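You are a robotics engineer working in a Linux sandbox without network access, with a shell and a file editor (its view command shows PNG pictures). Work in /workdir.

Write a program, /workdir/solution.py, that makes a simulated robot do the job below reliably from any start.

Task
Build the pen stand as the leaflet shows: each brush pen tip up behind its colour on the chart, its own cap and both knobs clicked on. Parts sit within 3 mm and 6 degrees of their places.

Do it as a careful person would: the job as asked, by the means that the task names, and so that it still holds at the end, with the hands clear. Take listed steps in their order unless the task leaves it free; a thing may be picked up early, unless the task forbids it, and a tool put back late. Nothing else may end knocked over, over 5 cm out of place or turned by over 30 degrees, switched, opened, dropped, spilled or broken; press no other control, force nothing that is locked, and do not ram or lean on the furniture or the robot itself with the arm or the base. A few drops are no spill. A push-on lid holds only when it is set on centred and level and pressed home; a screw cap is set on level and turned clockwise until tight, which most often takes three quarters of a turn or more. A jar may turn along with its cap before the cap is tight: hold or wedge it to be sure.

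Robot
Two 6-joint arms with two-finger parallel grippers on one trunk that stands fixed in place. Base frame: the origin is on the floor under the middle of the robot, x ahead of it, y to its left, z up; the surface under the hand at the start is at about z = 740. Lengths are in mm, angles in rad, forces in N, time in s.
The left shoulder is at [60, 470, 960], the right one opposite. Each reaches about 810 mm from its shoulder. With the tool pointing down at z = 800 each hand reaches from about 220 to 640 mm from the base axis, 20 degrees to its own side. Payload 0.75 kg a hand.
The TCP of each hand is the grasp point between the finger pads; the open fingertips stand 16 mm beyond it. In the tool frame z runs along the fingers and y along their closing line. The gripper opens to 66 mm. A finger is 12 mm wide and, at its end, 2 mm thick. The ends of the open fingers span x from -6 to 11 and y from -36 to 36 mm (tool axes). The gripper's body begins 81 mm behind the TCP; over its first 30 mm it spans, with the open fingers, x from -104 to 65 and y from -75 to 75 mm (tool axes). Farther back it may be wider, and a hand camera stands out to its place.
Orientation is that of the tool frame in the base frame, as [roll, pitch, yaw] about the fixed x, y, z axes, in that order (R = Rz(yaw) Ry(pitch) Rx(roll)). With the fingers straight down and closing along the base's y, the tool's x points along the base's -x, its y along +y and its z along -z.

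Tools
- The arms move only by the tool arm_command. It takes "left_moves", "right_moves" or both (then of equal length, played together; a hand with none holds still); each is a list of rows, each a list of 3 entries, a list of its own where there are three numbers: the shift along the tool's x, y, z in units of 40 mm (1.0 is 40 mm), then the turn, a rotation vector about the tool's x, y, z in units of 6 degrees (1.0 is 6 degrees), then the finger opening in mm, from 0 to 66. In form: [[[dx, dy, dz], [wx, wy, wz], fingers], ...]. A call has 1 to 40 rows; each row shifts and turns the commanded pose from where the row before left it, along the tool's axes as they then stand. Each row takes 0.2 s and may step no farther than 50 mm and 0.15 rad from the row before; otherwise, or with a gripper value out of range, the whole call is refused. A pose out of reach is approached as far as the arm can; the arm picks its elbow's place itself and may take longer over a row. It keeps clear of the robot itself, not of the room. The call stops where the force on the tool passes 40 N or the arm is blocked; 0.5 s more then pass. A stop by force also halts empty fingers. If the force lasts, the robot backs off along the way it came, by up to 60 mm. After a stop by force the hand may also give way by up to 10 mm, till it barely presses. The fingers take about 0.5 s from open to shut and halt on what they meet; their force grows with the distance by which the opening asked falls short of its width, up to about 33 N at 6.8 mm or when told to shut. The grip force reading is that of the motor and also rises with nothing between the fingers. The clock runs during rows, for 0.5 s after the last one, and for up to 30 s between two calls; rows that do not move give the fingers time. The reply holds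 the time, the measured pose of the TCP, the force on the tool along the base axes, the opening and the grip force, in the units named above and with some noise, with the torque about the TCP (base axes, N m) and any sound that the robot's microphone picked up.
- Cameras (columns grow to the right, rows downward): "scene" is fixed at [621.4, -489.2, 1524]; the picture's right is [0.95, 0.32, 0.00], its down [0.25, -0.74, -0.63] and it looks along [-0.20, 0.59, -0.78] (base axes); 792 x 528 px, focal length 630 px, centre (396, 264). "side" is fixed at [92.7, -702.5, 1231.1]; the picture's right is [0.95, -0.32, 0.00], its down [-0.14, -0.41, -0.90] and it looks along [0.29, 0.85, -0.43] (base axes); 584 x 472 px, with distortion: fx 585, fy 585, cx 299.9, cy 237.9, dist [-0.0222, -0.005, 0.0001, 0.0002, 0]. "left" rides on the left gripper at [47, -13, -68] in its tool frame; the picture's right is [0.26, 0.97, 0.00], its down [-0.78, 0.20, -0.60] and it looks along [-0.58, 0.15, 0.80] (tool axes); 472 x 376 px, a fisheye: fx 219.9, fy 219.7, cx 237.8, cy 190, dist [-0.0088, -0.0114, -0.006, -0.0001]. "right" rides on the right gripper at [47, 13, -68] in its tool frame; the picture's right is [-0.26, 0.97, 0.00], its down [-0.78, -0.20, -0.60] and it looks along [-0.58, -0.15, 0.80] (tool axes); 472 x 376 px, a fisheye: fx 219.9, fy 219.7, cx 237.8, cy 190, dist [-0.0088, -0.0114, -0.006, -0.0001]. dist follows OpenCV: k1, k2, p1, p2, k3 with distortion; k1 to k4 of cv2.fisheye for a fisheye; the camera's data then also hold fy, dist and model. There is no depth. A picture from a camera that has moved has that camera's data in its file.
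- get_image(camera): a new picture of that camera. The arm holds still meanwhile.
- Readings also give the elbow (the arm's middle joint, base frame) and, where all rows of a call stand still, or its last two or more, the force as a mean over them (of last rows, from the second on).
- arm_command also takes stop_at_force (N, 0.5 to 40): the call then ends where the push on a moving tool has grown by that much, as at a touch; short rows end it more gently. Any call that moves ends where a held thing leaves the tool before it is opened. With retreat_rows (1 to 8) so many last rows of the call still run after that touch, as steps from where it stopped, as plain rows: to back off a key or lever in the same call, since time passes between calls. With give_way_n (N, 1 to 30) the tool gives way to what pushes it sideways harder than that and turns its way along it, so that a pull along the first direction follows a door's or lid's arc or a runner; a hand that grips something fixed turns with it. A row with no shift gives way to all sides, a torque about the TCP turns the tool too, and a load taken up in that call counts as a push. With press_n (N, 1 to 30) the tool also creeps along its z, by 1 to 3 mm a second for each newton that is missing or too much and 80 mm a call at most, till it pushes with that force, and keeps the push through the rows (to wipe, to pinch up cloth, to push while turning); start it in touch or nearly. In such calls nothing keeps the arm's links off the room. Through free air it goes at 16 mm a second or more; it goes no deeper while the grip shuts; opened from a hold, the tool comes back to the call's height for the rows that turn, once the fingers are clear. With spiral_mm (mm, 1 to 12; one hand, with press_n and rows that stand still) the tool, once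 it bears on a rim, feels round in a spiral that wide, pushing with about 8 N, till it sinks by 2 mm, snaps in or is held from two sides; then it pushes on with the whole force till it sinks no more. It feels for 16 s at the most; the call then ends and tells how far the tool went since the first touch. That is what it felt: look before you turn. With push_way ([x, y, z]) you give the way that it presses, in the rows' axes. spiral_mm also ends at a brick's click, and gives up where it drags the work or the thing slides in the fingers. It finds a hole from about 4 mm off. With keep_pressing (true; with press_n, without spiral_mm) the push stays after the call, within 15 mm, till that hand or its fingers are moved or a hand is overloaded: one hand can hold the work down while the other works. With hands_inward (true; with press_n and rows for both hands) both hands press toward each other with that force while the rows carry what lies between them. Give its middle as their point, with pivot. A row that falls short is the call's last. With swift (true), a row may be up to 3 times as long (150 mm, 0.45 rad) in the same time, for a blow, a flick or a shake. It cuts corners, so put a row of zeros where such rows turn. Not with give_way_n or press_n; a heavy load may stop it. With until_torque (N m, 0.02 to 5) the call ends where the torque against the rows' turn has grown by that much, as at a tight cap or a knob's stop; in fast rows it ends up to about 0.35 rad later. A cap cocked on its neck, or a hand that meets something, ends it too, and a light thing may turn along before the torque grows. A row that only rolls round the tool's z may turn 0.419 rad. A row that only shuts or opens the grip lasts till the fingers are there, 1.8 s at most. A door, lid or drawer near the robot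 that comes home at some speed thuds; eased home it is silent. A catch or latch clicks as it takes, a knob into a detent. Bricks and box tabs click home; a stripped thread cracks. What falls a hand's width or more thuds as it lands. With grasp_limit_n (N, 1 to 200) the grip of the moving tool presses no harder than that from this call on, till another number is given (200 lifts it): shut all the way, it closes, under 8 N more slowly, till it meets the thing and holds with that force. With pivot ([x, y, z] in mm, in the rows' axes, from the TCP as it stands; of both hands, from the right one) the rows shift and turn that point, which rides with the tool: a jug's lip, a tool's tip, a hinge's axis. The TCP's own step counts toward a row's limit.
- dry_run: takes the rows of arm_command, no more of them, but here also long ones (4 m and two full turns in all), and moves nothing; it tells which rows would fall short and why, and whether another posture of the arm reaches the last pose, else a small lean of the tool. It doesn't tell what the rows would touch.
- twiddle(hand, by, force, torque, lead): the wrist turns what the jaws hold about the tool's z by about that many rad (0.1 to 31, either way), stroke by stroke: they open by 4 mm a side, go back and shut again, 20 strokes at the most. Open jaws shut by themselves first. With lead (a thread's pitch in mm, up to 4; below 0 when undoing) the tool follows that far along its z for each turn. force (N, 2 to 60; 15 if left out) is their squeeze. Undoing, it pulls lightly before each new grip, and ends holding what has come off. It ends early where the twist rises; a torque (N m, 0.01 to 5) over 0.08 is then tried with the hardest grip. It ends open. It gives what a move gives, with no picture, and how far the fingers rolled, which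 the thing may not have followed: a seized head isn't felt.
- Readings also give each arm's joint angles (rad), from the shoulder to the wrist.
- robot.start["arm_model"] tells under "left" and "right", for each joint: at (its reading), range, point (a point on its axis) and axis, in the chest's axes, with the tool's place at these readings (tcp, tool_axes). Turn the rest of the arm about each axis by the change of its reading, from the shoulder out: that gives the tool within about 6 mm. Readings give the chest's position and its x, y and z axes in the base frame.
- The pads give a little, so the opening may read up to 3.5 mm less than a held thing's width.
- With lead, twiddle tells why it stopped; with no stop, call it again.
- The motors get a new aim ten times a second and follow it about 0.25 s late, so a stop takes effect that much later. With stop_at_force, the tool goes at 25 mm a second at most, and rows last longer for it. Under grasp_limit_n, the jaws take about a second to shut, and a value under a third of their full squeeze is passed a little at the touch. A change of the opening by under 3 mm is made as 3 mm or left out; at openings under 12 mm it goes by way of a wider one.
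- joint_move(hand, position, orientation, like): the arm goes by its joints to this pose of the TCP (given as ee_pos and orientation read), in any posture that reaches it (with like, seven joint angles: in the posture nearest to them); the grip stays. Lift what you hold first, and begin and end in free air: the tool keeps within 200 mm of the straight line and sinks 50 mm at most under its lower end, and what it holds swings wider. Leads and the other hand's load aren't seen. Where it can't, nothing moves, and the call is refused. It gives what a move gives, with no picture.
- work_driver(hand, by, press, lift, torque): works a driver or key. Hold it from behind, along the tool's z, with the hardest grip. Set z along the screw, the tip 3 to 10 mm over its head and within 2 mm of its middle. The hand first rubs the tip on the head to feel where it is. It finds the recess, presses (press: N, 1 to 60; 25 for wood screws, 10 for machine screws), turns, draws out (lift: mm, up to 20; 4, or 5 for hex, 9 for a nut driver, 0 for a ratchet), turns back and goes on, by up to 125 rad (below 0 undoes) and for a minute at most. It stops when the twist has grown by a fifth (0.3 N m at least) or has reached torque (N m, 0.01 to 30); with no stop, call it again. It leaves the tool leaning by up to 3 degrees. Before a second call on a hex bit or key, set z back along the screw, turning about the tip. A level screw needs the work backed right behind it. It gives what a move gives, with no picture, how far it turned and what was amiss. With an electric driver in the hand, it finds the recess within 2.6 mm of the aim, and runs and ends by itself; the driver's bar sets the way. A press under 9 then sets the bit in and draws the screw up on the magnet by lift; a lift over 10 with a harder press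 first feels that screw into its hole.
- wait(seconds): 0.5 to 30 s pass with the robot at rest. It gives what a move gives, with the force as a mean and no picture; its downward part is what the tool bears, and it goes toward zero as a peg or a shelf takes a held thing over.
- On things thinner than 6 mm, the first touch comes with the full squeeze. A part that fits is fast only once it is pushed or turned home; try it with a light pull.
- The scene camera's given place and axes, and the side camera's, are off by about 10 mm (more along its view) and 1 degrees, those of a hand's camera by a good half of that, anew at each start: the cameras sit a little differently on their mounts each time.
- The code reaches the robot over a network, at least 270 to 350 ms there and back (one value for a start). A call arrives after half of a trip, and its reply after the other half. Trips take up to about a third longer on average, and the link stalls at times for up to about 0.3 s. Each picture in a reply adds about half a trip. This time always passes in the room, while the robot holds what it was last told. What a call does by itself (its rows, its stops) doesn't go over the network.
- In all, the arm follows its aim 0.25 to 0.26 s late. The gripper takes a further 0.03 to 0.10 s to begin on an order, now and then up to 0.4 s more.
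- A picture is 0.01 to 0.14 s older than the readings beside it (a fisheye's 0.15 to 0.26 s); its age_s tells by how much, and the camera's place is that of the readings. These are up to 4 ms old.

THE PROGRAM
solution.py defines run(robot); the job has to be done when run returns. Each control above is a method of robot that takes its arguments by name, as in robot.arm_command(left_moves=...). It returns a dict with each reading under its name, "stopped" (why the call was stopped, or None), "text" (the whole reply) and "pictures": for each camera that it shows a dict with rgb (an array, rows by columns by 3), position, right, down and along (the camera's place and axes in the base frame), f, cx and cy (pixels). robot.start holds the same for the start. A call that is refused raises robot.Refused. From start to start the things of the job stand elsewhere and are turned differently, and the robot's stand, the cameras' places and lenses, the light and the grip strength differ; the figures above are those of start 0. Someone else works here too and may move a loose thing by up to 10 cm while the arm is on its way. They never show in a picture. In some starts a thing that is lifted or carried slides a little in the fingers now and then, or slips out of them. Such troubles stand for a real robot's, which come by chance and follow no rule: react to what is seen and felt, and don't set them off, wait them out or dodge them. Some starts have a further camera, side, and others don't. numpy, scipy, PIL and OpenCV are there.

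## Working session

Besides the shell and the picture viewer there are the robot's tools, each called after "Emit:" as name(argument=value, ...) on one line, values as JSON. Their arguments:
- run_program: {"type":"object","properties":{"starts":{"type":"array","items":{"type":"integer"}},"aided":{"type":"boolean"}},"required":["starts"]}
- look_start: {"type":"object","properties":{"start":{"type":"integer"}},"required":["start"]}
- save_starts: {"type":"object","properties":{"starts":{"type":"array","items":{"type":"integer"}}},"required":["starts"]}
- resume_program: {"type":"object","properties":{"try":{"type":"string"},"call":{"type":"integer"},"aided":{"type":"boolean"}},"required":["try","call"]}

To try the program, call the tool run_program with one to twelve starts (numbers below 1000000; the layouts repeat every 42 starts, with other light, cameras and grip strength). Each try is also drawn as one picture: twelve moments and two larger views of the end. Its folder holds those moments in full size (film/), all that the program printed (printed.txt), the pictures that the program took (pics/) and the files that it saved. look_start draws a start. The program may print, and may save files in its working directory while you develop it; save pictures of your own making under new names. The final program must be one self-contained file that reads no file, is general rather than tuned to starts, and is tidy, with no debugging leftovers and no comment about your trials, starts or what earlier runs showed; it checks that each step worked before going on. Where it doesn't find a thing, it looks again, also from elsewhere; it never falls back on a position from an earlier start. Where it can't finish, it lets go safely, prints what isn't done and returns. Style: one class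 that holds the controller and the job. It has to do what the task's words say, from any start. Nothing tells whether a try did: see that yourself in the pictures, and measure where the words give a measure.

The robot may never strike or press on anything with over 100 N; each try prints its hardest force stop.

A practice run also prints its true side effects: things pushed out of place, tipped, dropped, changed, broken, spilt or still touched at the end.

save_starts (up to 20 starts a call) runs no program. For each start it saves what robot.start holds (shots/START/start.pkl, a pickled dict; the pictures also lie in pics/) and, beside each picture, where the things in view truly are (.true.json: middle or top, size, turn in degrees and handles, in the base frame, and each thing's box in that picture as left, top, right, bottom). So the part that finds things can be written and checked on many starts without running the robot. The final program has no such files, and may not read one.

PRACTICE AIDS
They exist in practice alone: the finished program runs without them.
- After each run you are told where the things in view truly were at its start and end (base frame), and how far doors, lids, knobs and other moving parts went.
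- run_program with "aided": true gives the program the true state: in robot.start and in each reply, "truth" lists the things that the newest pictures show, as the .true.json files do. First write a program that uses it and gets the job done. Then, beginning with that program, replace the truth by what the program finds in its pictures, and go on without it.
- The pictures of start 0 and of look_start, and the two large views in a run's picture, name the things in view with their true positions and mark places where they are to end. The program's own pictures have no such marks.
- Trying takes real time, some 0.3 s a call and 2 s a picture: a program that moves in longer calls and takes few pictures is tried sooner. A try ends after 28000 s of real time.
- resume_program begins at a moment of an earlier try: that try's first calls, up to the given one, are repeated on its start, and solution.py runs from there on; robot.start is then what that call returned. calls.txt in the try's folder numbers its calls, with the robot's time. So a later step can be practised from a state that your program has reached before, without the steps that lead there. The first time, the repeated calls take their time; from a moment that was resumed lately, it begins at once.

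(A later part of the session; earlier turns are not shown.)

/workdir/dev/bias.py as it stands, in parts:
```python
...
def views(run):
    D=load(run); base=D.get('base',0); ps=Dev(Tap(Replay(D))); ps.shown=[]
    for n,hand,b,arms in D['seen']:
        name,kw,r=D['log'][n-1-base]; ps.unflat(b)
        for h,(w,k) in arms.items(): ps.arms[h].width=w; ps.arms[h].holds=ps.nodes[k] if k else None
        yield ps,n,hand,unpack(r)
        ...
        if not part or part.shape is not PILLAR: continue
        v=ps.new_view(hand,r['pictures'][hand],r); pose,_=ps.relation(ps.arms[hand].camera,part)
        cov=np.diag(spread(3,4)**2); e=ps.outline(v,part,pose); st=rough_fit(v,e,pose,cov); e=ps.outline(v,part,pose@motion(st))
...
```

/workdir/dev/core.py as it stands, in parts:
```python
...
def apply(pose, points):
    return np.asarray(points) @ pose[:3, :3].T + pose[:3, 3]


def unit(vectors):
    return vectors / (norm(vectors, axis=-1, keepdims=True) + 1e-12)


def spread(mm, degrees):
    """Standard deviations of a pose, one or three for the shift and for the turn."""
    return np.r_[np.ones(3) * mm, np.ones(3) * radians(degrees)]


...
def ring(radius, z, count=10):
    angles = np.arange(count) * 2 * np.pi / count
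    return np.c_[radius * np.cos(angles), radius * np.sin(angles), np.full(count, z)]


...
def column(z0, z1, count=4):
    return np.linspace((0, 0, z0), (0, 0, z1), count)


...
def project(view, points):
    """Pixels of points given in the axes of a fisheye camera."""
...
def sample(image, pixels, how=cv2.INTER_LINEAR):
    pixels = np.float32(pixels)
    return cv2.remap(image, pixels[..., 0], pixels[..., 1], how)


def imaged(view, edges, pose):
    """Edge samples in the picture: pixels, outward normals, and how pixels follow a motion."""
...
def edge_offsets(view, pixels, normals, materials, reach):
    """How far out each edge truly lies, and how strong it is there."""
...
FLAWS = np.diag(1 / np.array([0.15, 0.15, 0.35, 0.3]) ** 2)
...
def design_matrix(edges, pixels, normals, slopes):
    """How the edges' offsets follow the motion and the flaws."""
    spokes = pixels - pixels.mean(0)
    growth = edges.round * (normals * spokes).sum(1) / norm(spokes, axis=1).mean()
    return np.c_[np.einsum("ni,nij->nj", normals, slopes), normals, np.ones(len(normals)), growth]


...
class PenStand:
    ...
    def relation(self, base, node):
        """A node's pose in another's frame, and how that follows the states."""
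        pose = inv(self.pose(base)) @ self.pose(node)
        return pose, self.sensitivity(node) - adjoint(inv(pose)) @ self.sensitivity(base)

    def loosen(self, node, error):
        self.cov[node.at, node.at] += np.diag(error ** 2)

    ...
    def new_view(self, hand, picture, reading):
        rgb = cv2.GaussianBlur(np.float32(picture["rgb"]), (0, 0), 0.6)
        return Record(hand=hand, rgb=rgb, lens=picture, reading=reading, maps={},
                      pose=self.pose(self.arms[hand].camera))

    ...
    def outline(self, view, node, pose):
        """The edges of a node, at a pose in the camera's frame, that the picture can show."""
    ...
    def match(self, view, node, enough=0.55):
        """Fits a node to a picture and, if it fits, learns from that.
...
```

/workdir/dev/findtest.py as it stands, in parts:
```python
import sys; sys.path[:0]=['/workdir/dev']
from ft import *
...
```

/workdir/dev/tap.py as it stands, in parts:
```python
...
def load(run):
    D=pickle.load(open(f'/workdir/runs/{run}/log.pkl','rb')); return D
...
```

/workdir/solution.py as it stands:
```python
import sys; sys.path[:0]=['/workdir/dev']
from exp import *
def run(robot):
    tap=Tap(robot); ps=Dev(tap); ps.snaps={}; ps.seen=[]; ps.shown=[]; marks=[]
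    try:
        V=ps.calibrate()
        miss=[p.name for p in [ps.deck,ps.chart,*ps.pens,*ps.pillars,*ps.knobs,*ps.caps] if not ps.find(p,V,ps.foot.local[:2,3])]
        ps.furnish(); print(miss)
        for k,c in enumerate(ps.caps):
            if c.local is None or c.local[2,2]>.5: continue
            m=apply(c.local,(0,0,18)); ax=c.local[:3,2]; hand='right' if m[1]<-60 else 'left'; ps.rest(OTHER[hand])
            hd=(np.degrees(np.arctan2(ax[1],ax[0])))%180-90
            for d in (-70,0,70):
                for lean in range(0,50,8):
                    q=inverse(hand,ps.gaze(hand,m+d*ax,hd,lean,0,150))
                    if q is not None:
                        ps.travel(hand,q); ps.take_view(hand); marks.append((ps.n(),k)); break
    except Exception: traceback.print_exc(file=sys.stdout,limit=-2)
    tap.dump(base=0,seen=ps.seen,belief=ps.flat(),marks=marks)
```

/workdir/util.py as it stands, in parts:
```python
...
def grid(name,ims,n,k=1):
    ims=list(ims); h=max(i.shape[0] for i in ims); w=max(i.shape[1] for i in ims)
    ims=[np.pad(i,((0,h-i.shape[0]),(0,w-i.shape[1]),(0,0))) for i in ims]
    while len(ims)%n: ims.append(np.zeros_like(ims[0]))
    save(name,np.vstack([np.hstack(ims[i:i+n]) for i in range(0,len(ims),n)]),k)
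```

```bash
cd /workdir; cat > /tmp/t.py <<'E'
import sys; sys.path[:0]=['/workdir/dev']
from bias import *
ims=[]
for run in ['023_start%d'%s for s in (4,15,17,28,35,39)]:
    marks=dict(load(run)['marks']); line=''
    for ps,n,hand,r in views(run):
        if n not in marks: continue
        c=ps.caps[marks[n]]; v=ps.new_view(hand,r['pictures'][hand],r); sh=ps.match(v,c,.3)
        pose,_=ps.relation(ps.arms[hand].camera,c); e=ps.outline(v,c,pose)
        px0=project(v,apply(pose,(0,0,18))); im=cv2.resize(cv2.getRectSubPix(np.ascontiguousarray(v.lens['rgb']),(76,76),tuple(map(float,px0))),None,fx=2.5,fy=2.5,interpolation=cv2.INTER_CUBIC)
        p0=(project(v,apply(pose,(0,0,-5)))-px0+38)*2.5; cv2.circle(im,tuple(np.int32(p0)),3,(0,255,255),-1)
        if e is not None:
            px,nr,sl=imaged(v,e,pose); off,s=edge_offsets(v,px,nr,e.materials,3)
            J=np.einsum('ni,nij->nj',nr,sl); g=(J[:,:3]*unit(e.points*(1,1,0))).sum(1); t=e.points[:,2]/36-.5
            A=np.c_[design_matrix(e,px,nr,sl),g*t]; w=(s>6)*1.; P=block_diag(np.diag(1/spread((.5,1,1),(2,1,.01))**2),FLAWS,1/4)*.25
            for _ in range(4):
                x=np.linalg.solve(A.T@(A*w[:,None])+P,A.T@(w*off)); w=(s>6)/(1+((off-A@x)/.6)**2)
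            eye=inv(pose)[:3,3]; lv=''
            for z,way in((0,-1),(36,1)):
                if way*unit(eye-(0,0,z))[2]>.2: lv=f"{'ot'[z>0]}{np.median(sample(v.rgb,project(v,apply(pose,ring(3,z)))[None])[0].max(1))/np.percentile(sample(v.rgb,project(v,apply(pose,column(5,31,8)))[None])[0].max(1),50):.2f}"
            cv2.putText(im,f'{run[9:]} {sh or 0:.2f} t{x[-1]-.6:.2f} {lv}',(2,12),0,.42,(0,255,0),1)
        ims.append(im)
util.grid('a',ims,9)
E
OMP_NUM_THREADS=1 python3 /tmp/t.py; for s in 4 15 17 28 35 39; do echo -n " 023_start$s" >> dev/findruns; done; tr -d '\n' < dev/findruns > /tmp/x; mv /tmp/x dev/findruns; OMP_NUM_THREADS=1 python3 dev/findtest.py 023_start{4,15,17,28,35,39}
```

```text
start4 9s [g 50 oL758 36 p 40 b 40 r 40 p 40 y 241] pinpen 0.85+0.66 m0.13@26
start15 13s [g 40 o 46 pL759 40 b 47 rL759 37 p 40 y 241] orapen 0.89+0.39 m0.22@29 ERR4 | oracap 0.94+0.53 m0.14@10
start17 11s [gL759 291 o 40 p 40 b 34 rL759 49 p 40 y 471] yelcap 0.87+0.70 m0.05@9 | grecap 0.81+0.47 m0.01@243
start28 8s [g 55 oL758 28 p 40 b 40 r 40 p 40 y 239] 
start35 8s [g 65 oL748 67 p 44 bL758 40 r 40 p 53 yL758 253] oracap 0.91+0.63 m0.01@10
start39 9s [g 39 o 41 p 39 b 53 rL759 36 p 37 yL759 235] oracap 0.86+0.65 m0.01@10 | pincap 0.91+0.63 m0.10@10
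```

View /workdir/v/a.png

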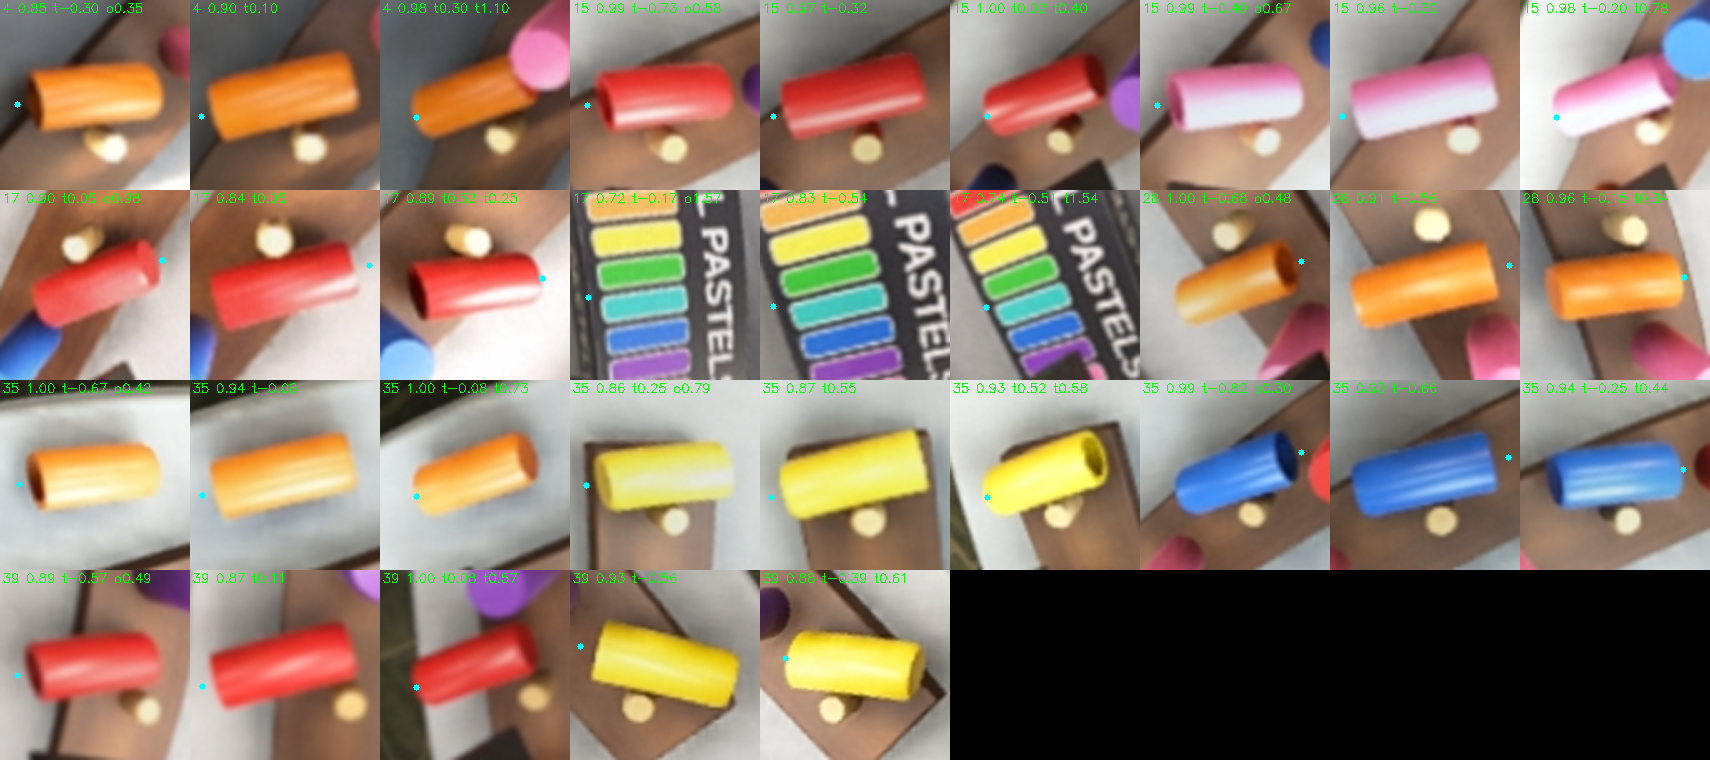

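```bash
cd /workdir; cat > /tmp/t.py <<'E'
import sys; sys.path[:0]=['/workdir/dev']
from bias import *
ims=[]
for run in ['023_start%d'%s for s in (4,15,17,28,35,39)]:
    marks=dict(load(run)['marks']); line=''
    for ps,n,hand,r in views(run):
        if n not in marks: continue
        c=ps.caps[marks[n]]
        if run.endswith('17') and 'green' in c.name: continue
        v=ps.new_view(hand,r['pictures'][hand],r); ps.loosen(c,spread(1,1)); sh=ps.match(v,c,.3)
        pose,_=ps.relation(ps.arms[hand].camera,c); eye=inv(pose)[:3,3]
        for z,way in((0,-1),(36,1)):
            if way*unit(eye-(0,0,z))[2]>.2:
                g=np.stack([*np.meshgrid(np.linspace(-10,10,180),np.linspace(-10,10,180)),np.full((180,180),z)],-1)
                im=np.uint8(np.clip(sample(np.float32(v.lens['rgb']),project(v,apply(pose,g)),cv2.INTER_CUBIC),0,255))
                L=lambda P:sample(v.rgb,project(v,apply(pose,P))[None])[0].max(1)
                a=L(np.vstack([ring(r_,z,12) for r_ in (1.5,3,4.5)])); b=np.median(L(column(5,31,8)))
                print(run[9:],c.name[:3],'ot'[z>0],'obl %.2f'%(way*unit(eye-(0,0,z))[2]),np.percentile(a,[10,50,90])/b)
                cv2.putText(im,f'{run[9:]} {"ot"[z>0]}',(2,12),0,.5,(0,255,0),1); ims.append(im)
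util.grid('a',ims,10)
E
OMP_NUM_THREADS=1 python3 /tmp/t.py
```

```text
4 ora o obl 0.28 [0.31 0.36 0.47]
4 ora t obl 0.40 [0.92 1.1  1.11]
15 red o obl 0.29 [0.55 0.59 0.72]
15 red t obl 0.41 [0.38 0.41 0.47]
15 pin o obl 0.28 [0.63 0.68 0.74]
15 pin t obl 0.40 [0.74 0.79 0.81]
17 red o obl 0.37 [0.96 0.99 1.  ]
17 red t obl 0.30 [0.22 0.25 0.32]
28 ora o obl 0.41 [0.43 0.48 0.51]
28 ora t obl 0.29 [0.81 0.84 0.87]
35 ora o obl 0.31 [0.35 0.42 0.6 ]
35 ora t obl 0.41 [0.69 0.73 0.79]
35 yel o obl 0.28 [0.78 0.79 0.82]
35 yel t obl 0.41 [0.46 0.58 0.67]
35 blu o obl 0.41 [0.25 0.32 0.35]
35 blu t obl 0.30 [0.39 0.44 0.55]
39 red o obl 0.30 [0.47 0.51 0.66]
39 red t obl 0.40 [0.54 0.58 0.65]
39 yel t obl 0.29 [0.6  0.62 0.68]
```

View /workdir/v/a.png

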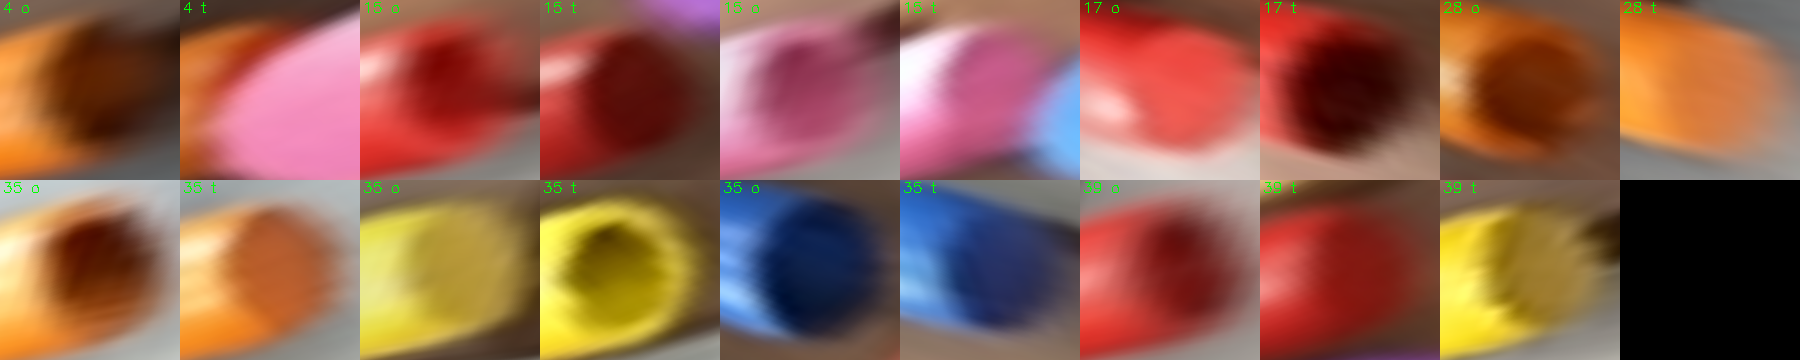

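```bash
cd /workdir; ls; wc -l src/*; cat build.py; cat src/a_geometry.py
```

```text
__pycache__
build.py
dev
pics
runs
shots
solution.py
src
start0
util.py
v
  193 src/a_geometry.py
  317 src/b_shapes.py
  165 src/c_pictures.py
  241 src/d_filter.py
  216 src/e_motion.py
  169 src/f_find.py
  130 src/g_plan.py
  230 src/h_work.py
  153 src/i_job.py
    2 src/z_run.py
 1816 total
import glob,sys
s=''.join(open(f).read() for f in sorted(glob.glob('/workdir/src/[a-y]_*.py')))
s=s.rstrip('\n')+'\n\n\n'+open('/workdir/src/z_run.py').read()
open('/workdir/dev/core.py','w').write(s)
if len(sys.argv)>1: open('/workdir/solution.py','w').write(s)
print(len(s.splitlines()),'lines')
"""Builds the pen stand with two arms, guided by the two hand cameras.

Models of the parts are fitted to the edges in the pictures. One Kalman filter
holds the places of all parts along with the errors of the joints and of the
camera mounts, so the robot calibrates itself while it works. Lengths are in mm,
poses are 4 x 4 matrices, and a small motion is a shift followed by a rotation
vector, both in the axes of the thing that moves.
"""
from functools import lru_cache
from itertools import product
from types import SimpleNamespace

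import cv2
import numpy as np
from numpy import radians
from numpy.linalg import inv, norm
from scipy.linalg import block_diag
from scipy.spatial import ConvexHull
from scipy.spatial.transform import Rotation

TABLE = 740.0
HANDS = ("left", "right")
OTHER = {"left": "right", "right": "left"}
SIDE = {"left": -1.0, "right": 1.0}
OPEN = 66.0


class Record(SimpleNamespace):
    """A bag of values that equals only itself."""
    __eq__, __ne__, __hash__ = object.__eq__, object.__ne__, object.__hash__


class Trouble(Exception):
    """A step did not work out."""


class Lost(Trouble):
    """A part is not where it was thought to be."""

    def __init__(self, part):
        super().__init__(f"the {part.name} is not where it should be")
        self.part = part


# ---------------------------------------------------------------- poses

def frame(axes=np.eye(3), origin=(0, 0, 0)):
    pose = np.eye(4)
    pose[:3, :3], pose[:3, 3] = axes, origin
    return pose


def shift(x=0.0, y=0.0, z=0.0):
    return frame(origin=(x, y, z))


def turn(axis, angle):
    i, j = {"x": (1, 2), "y": (2, 0), "z": (0, 1)}[axis]
    pose = np.eye(4)
    pose[i, i] = pose[j, j] = np.cos(angle)
    pose[j, i], pose[i, j] = np.sin(angle), -np.sin(angle)
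    return pose


def motion(step):
    return frame(cv2.Rodrigues(np.array(step[3:], float))[0], step[:3])


def between(a, b):
    """The motion that takes pose a to pose b."""
    step = inv(a) @ b
    return np.r_[step[:3, 3], Rotation.from_matrix(step[:3, :3]).as_rotvec()]


def adjoint(pose):
    """Carries a small motion from the axes of a pose to those it is given in."""
    x, y, z = pose[:3, 3]
    out = block_diag(pose[:3, :3], pose[:3, :3])
    out[:3, 3:] = np.array([[0, -z, y], [z, 0, -x], [-y, x, 0]]) @ pose[:3, :3]
    return out


def apply(pose, points):
    return np.asarray(points) @ pose[:3, :3].T + pose[:3, 3]


def unit(vectors):
    return vectors / (norm(vectors, axis=-1, keepdims=True) + 1e-12)


def spread(mm, degrees):
    """Standard deviations of a pose, one or three for the shift and for the turn."""
    return np.r_[np.ones(3) * mm, np.ones(3) * radians(degrees)]


# ---------------------------------------------------------------- the arms

UPPER_ARM, FOREARM, WRIST_TO_TCP, ELBOW_BEND = 305.9, 300.0, 199.7, 0.197
LOWEST = np.array([-3.0, -1.75, 0.1, -2.9, 0.25, -2.9])
HIGHEST = np.array([3.0, 1.19, 3.0, 2.9, 2.1, 2.9])
REACH = 596.0
STIFFNESS = 1000 * np.array([280, 280, 220, 120, 140, 100])  # N mm per rad


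def shoulder(hand):
    return np.array([60.0, -470.0 * SIDE[hand], 960.0])


def links(hand, q):
    """The frames at the six joints, and the tool's pose."""
    side = SIDE[hand]
    steps = (shift(*shoulder(hand)) @ turn("z", side * q[0]),
             turn("y", q[1] + ELBOW_BEND),
             shift(z=UPPER_ARM) @ turn("y", q[2] - ELBOW_BEND),
             shift(z=FOREARM) @ turn("z", side * q[3]),
             turn("y", q[4]), turn("z", side * q[5]), shift(z=WRIST_TO_TCP))
    frames = [steps[0]]
    for step in steps[1:]:
        frames.append(frames[-1] @ step)
    return frames


def forward(hand, q):
    return links(hand, q)[-1]


def jacobian(hand, q):
    """The tool's small motion for a turn of each joint."""
    *joints, tool = links(hand, q)
    up, across = np.array([0, 0, 0, 0, 0, SIDE[hand]]), np.array([0, 0, 0, 0, 1, 0])
    back = inv(tool)
    return np.array([adjoint(back @ joint) @ axis for joint, axis in
                     zip(joints, (up, across, across, up, across, up))]).T


def inverse(hand, tool, reach=REACH):
    """Joint angles for a pose of the tool, or None if there are none."""
    side = SIDE[hand]
    x, y, z = wrist = tool[:3, 3] - WRIST_TO_TCP * tool[:3, 2] - shoulder(hand)
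    span = norm(wrist)
    if not 170 < span < reach:
        return None
    heading, pitch = np.arctan2(y, x), np.arctan2(np.hypot(x, y), z)
    excess = UPPER_ARM ** 2 - FOREARM ** 2
    upper = pitch - np.arccos((span ** 2 + excess) / (2 * UPPER_ARM * span)) - ELBOW_BEND
    lower = pitch + np.arccos((span ** 2 - excess) / (2 * FOREARM * span))
    m = (turn("z", heading) @ turn("y", lower)).T @ tool
    q = np.array([side * heading, upper, lower - upper, side * np.arctan2(m[1, 2], m[0, 2]),
                  np.arccos(np.clip(m[2, 2], -1, 1)), side * np.arctan2(m[2, 1], -m[2, 0])])
    slack = 0.1 * (reach > REACH)
    return q if (q > LOWEST - slack).all() and (q < HIGHEST + slack).all() else None


def approach(hand, q, tool):
    """Joint angles near q that bring the tool to a pose near its own, as far as they can."""
    weights = 1 / spread(1, 0.5)
    for _ in range(4):
        slopes = jacobian(hand, q) * weights[:, None]
        wanted = between(forward(hand, q), tool) * weights
        step = np.linalg.solve(slopes.T @ slopes + 30 * np.eye(6), slopes.T @ wanted)
        q = q + np.clip(step, -0.1, 0.1)
        q[2] = max(q[2], ELBOW_BEND + 0.15)
    return q


def play(hand, q):
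    """Where the joints come to rest from their aim after turning forward, and backward."""
    frames = links(hand, q)
    load = np.hypot(*(np.mean([frames[k][:2, 3] for k in (2, 3, 6)], 0) - shoulder(hand)[:2]))
    sag = radians([0, load / 340 - 0.6, 0, 0, 0.15, 0])
    friction = radians([0.12, load / 690 + 0.22, 0.36, 0.12, 0.15, 0.12])
    return np.array([sag - friction, sag + friction])


def pointing(heading, lean, roll=0.0):
    """The tool leaning from straight down toward a heading, all in degrees."""
    return (turn("z", radians(heading)) @ turn("y", radians(180 - lean))
            @ turn("z", radians(roll)))


def rest_posture(hand):
    return inverse(hand, shift(340, -330 * SIDE[hand], 1000) @ pointing(0, 10))


def subdivided(hand, a, b, pace):
    """Postures from after a up to b, no farther apart than one row may step."""
    probes = [forward(hand, q) for q in np.linspace(a, b, 5)]
    steps = np.array([between(*pair) for pair in zip(probes, probes[1:])])
    count = max(4 * norm(steps[:, :3], axis=1).max() / pace, abs(b - a).max() / 0.18,
                4 * norm(steps[:, 3:], axis=1).max() / 0.125)
    return np.linspace(a, b, int(count) + 2)[1:]
```

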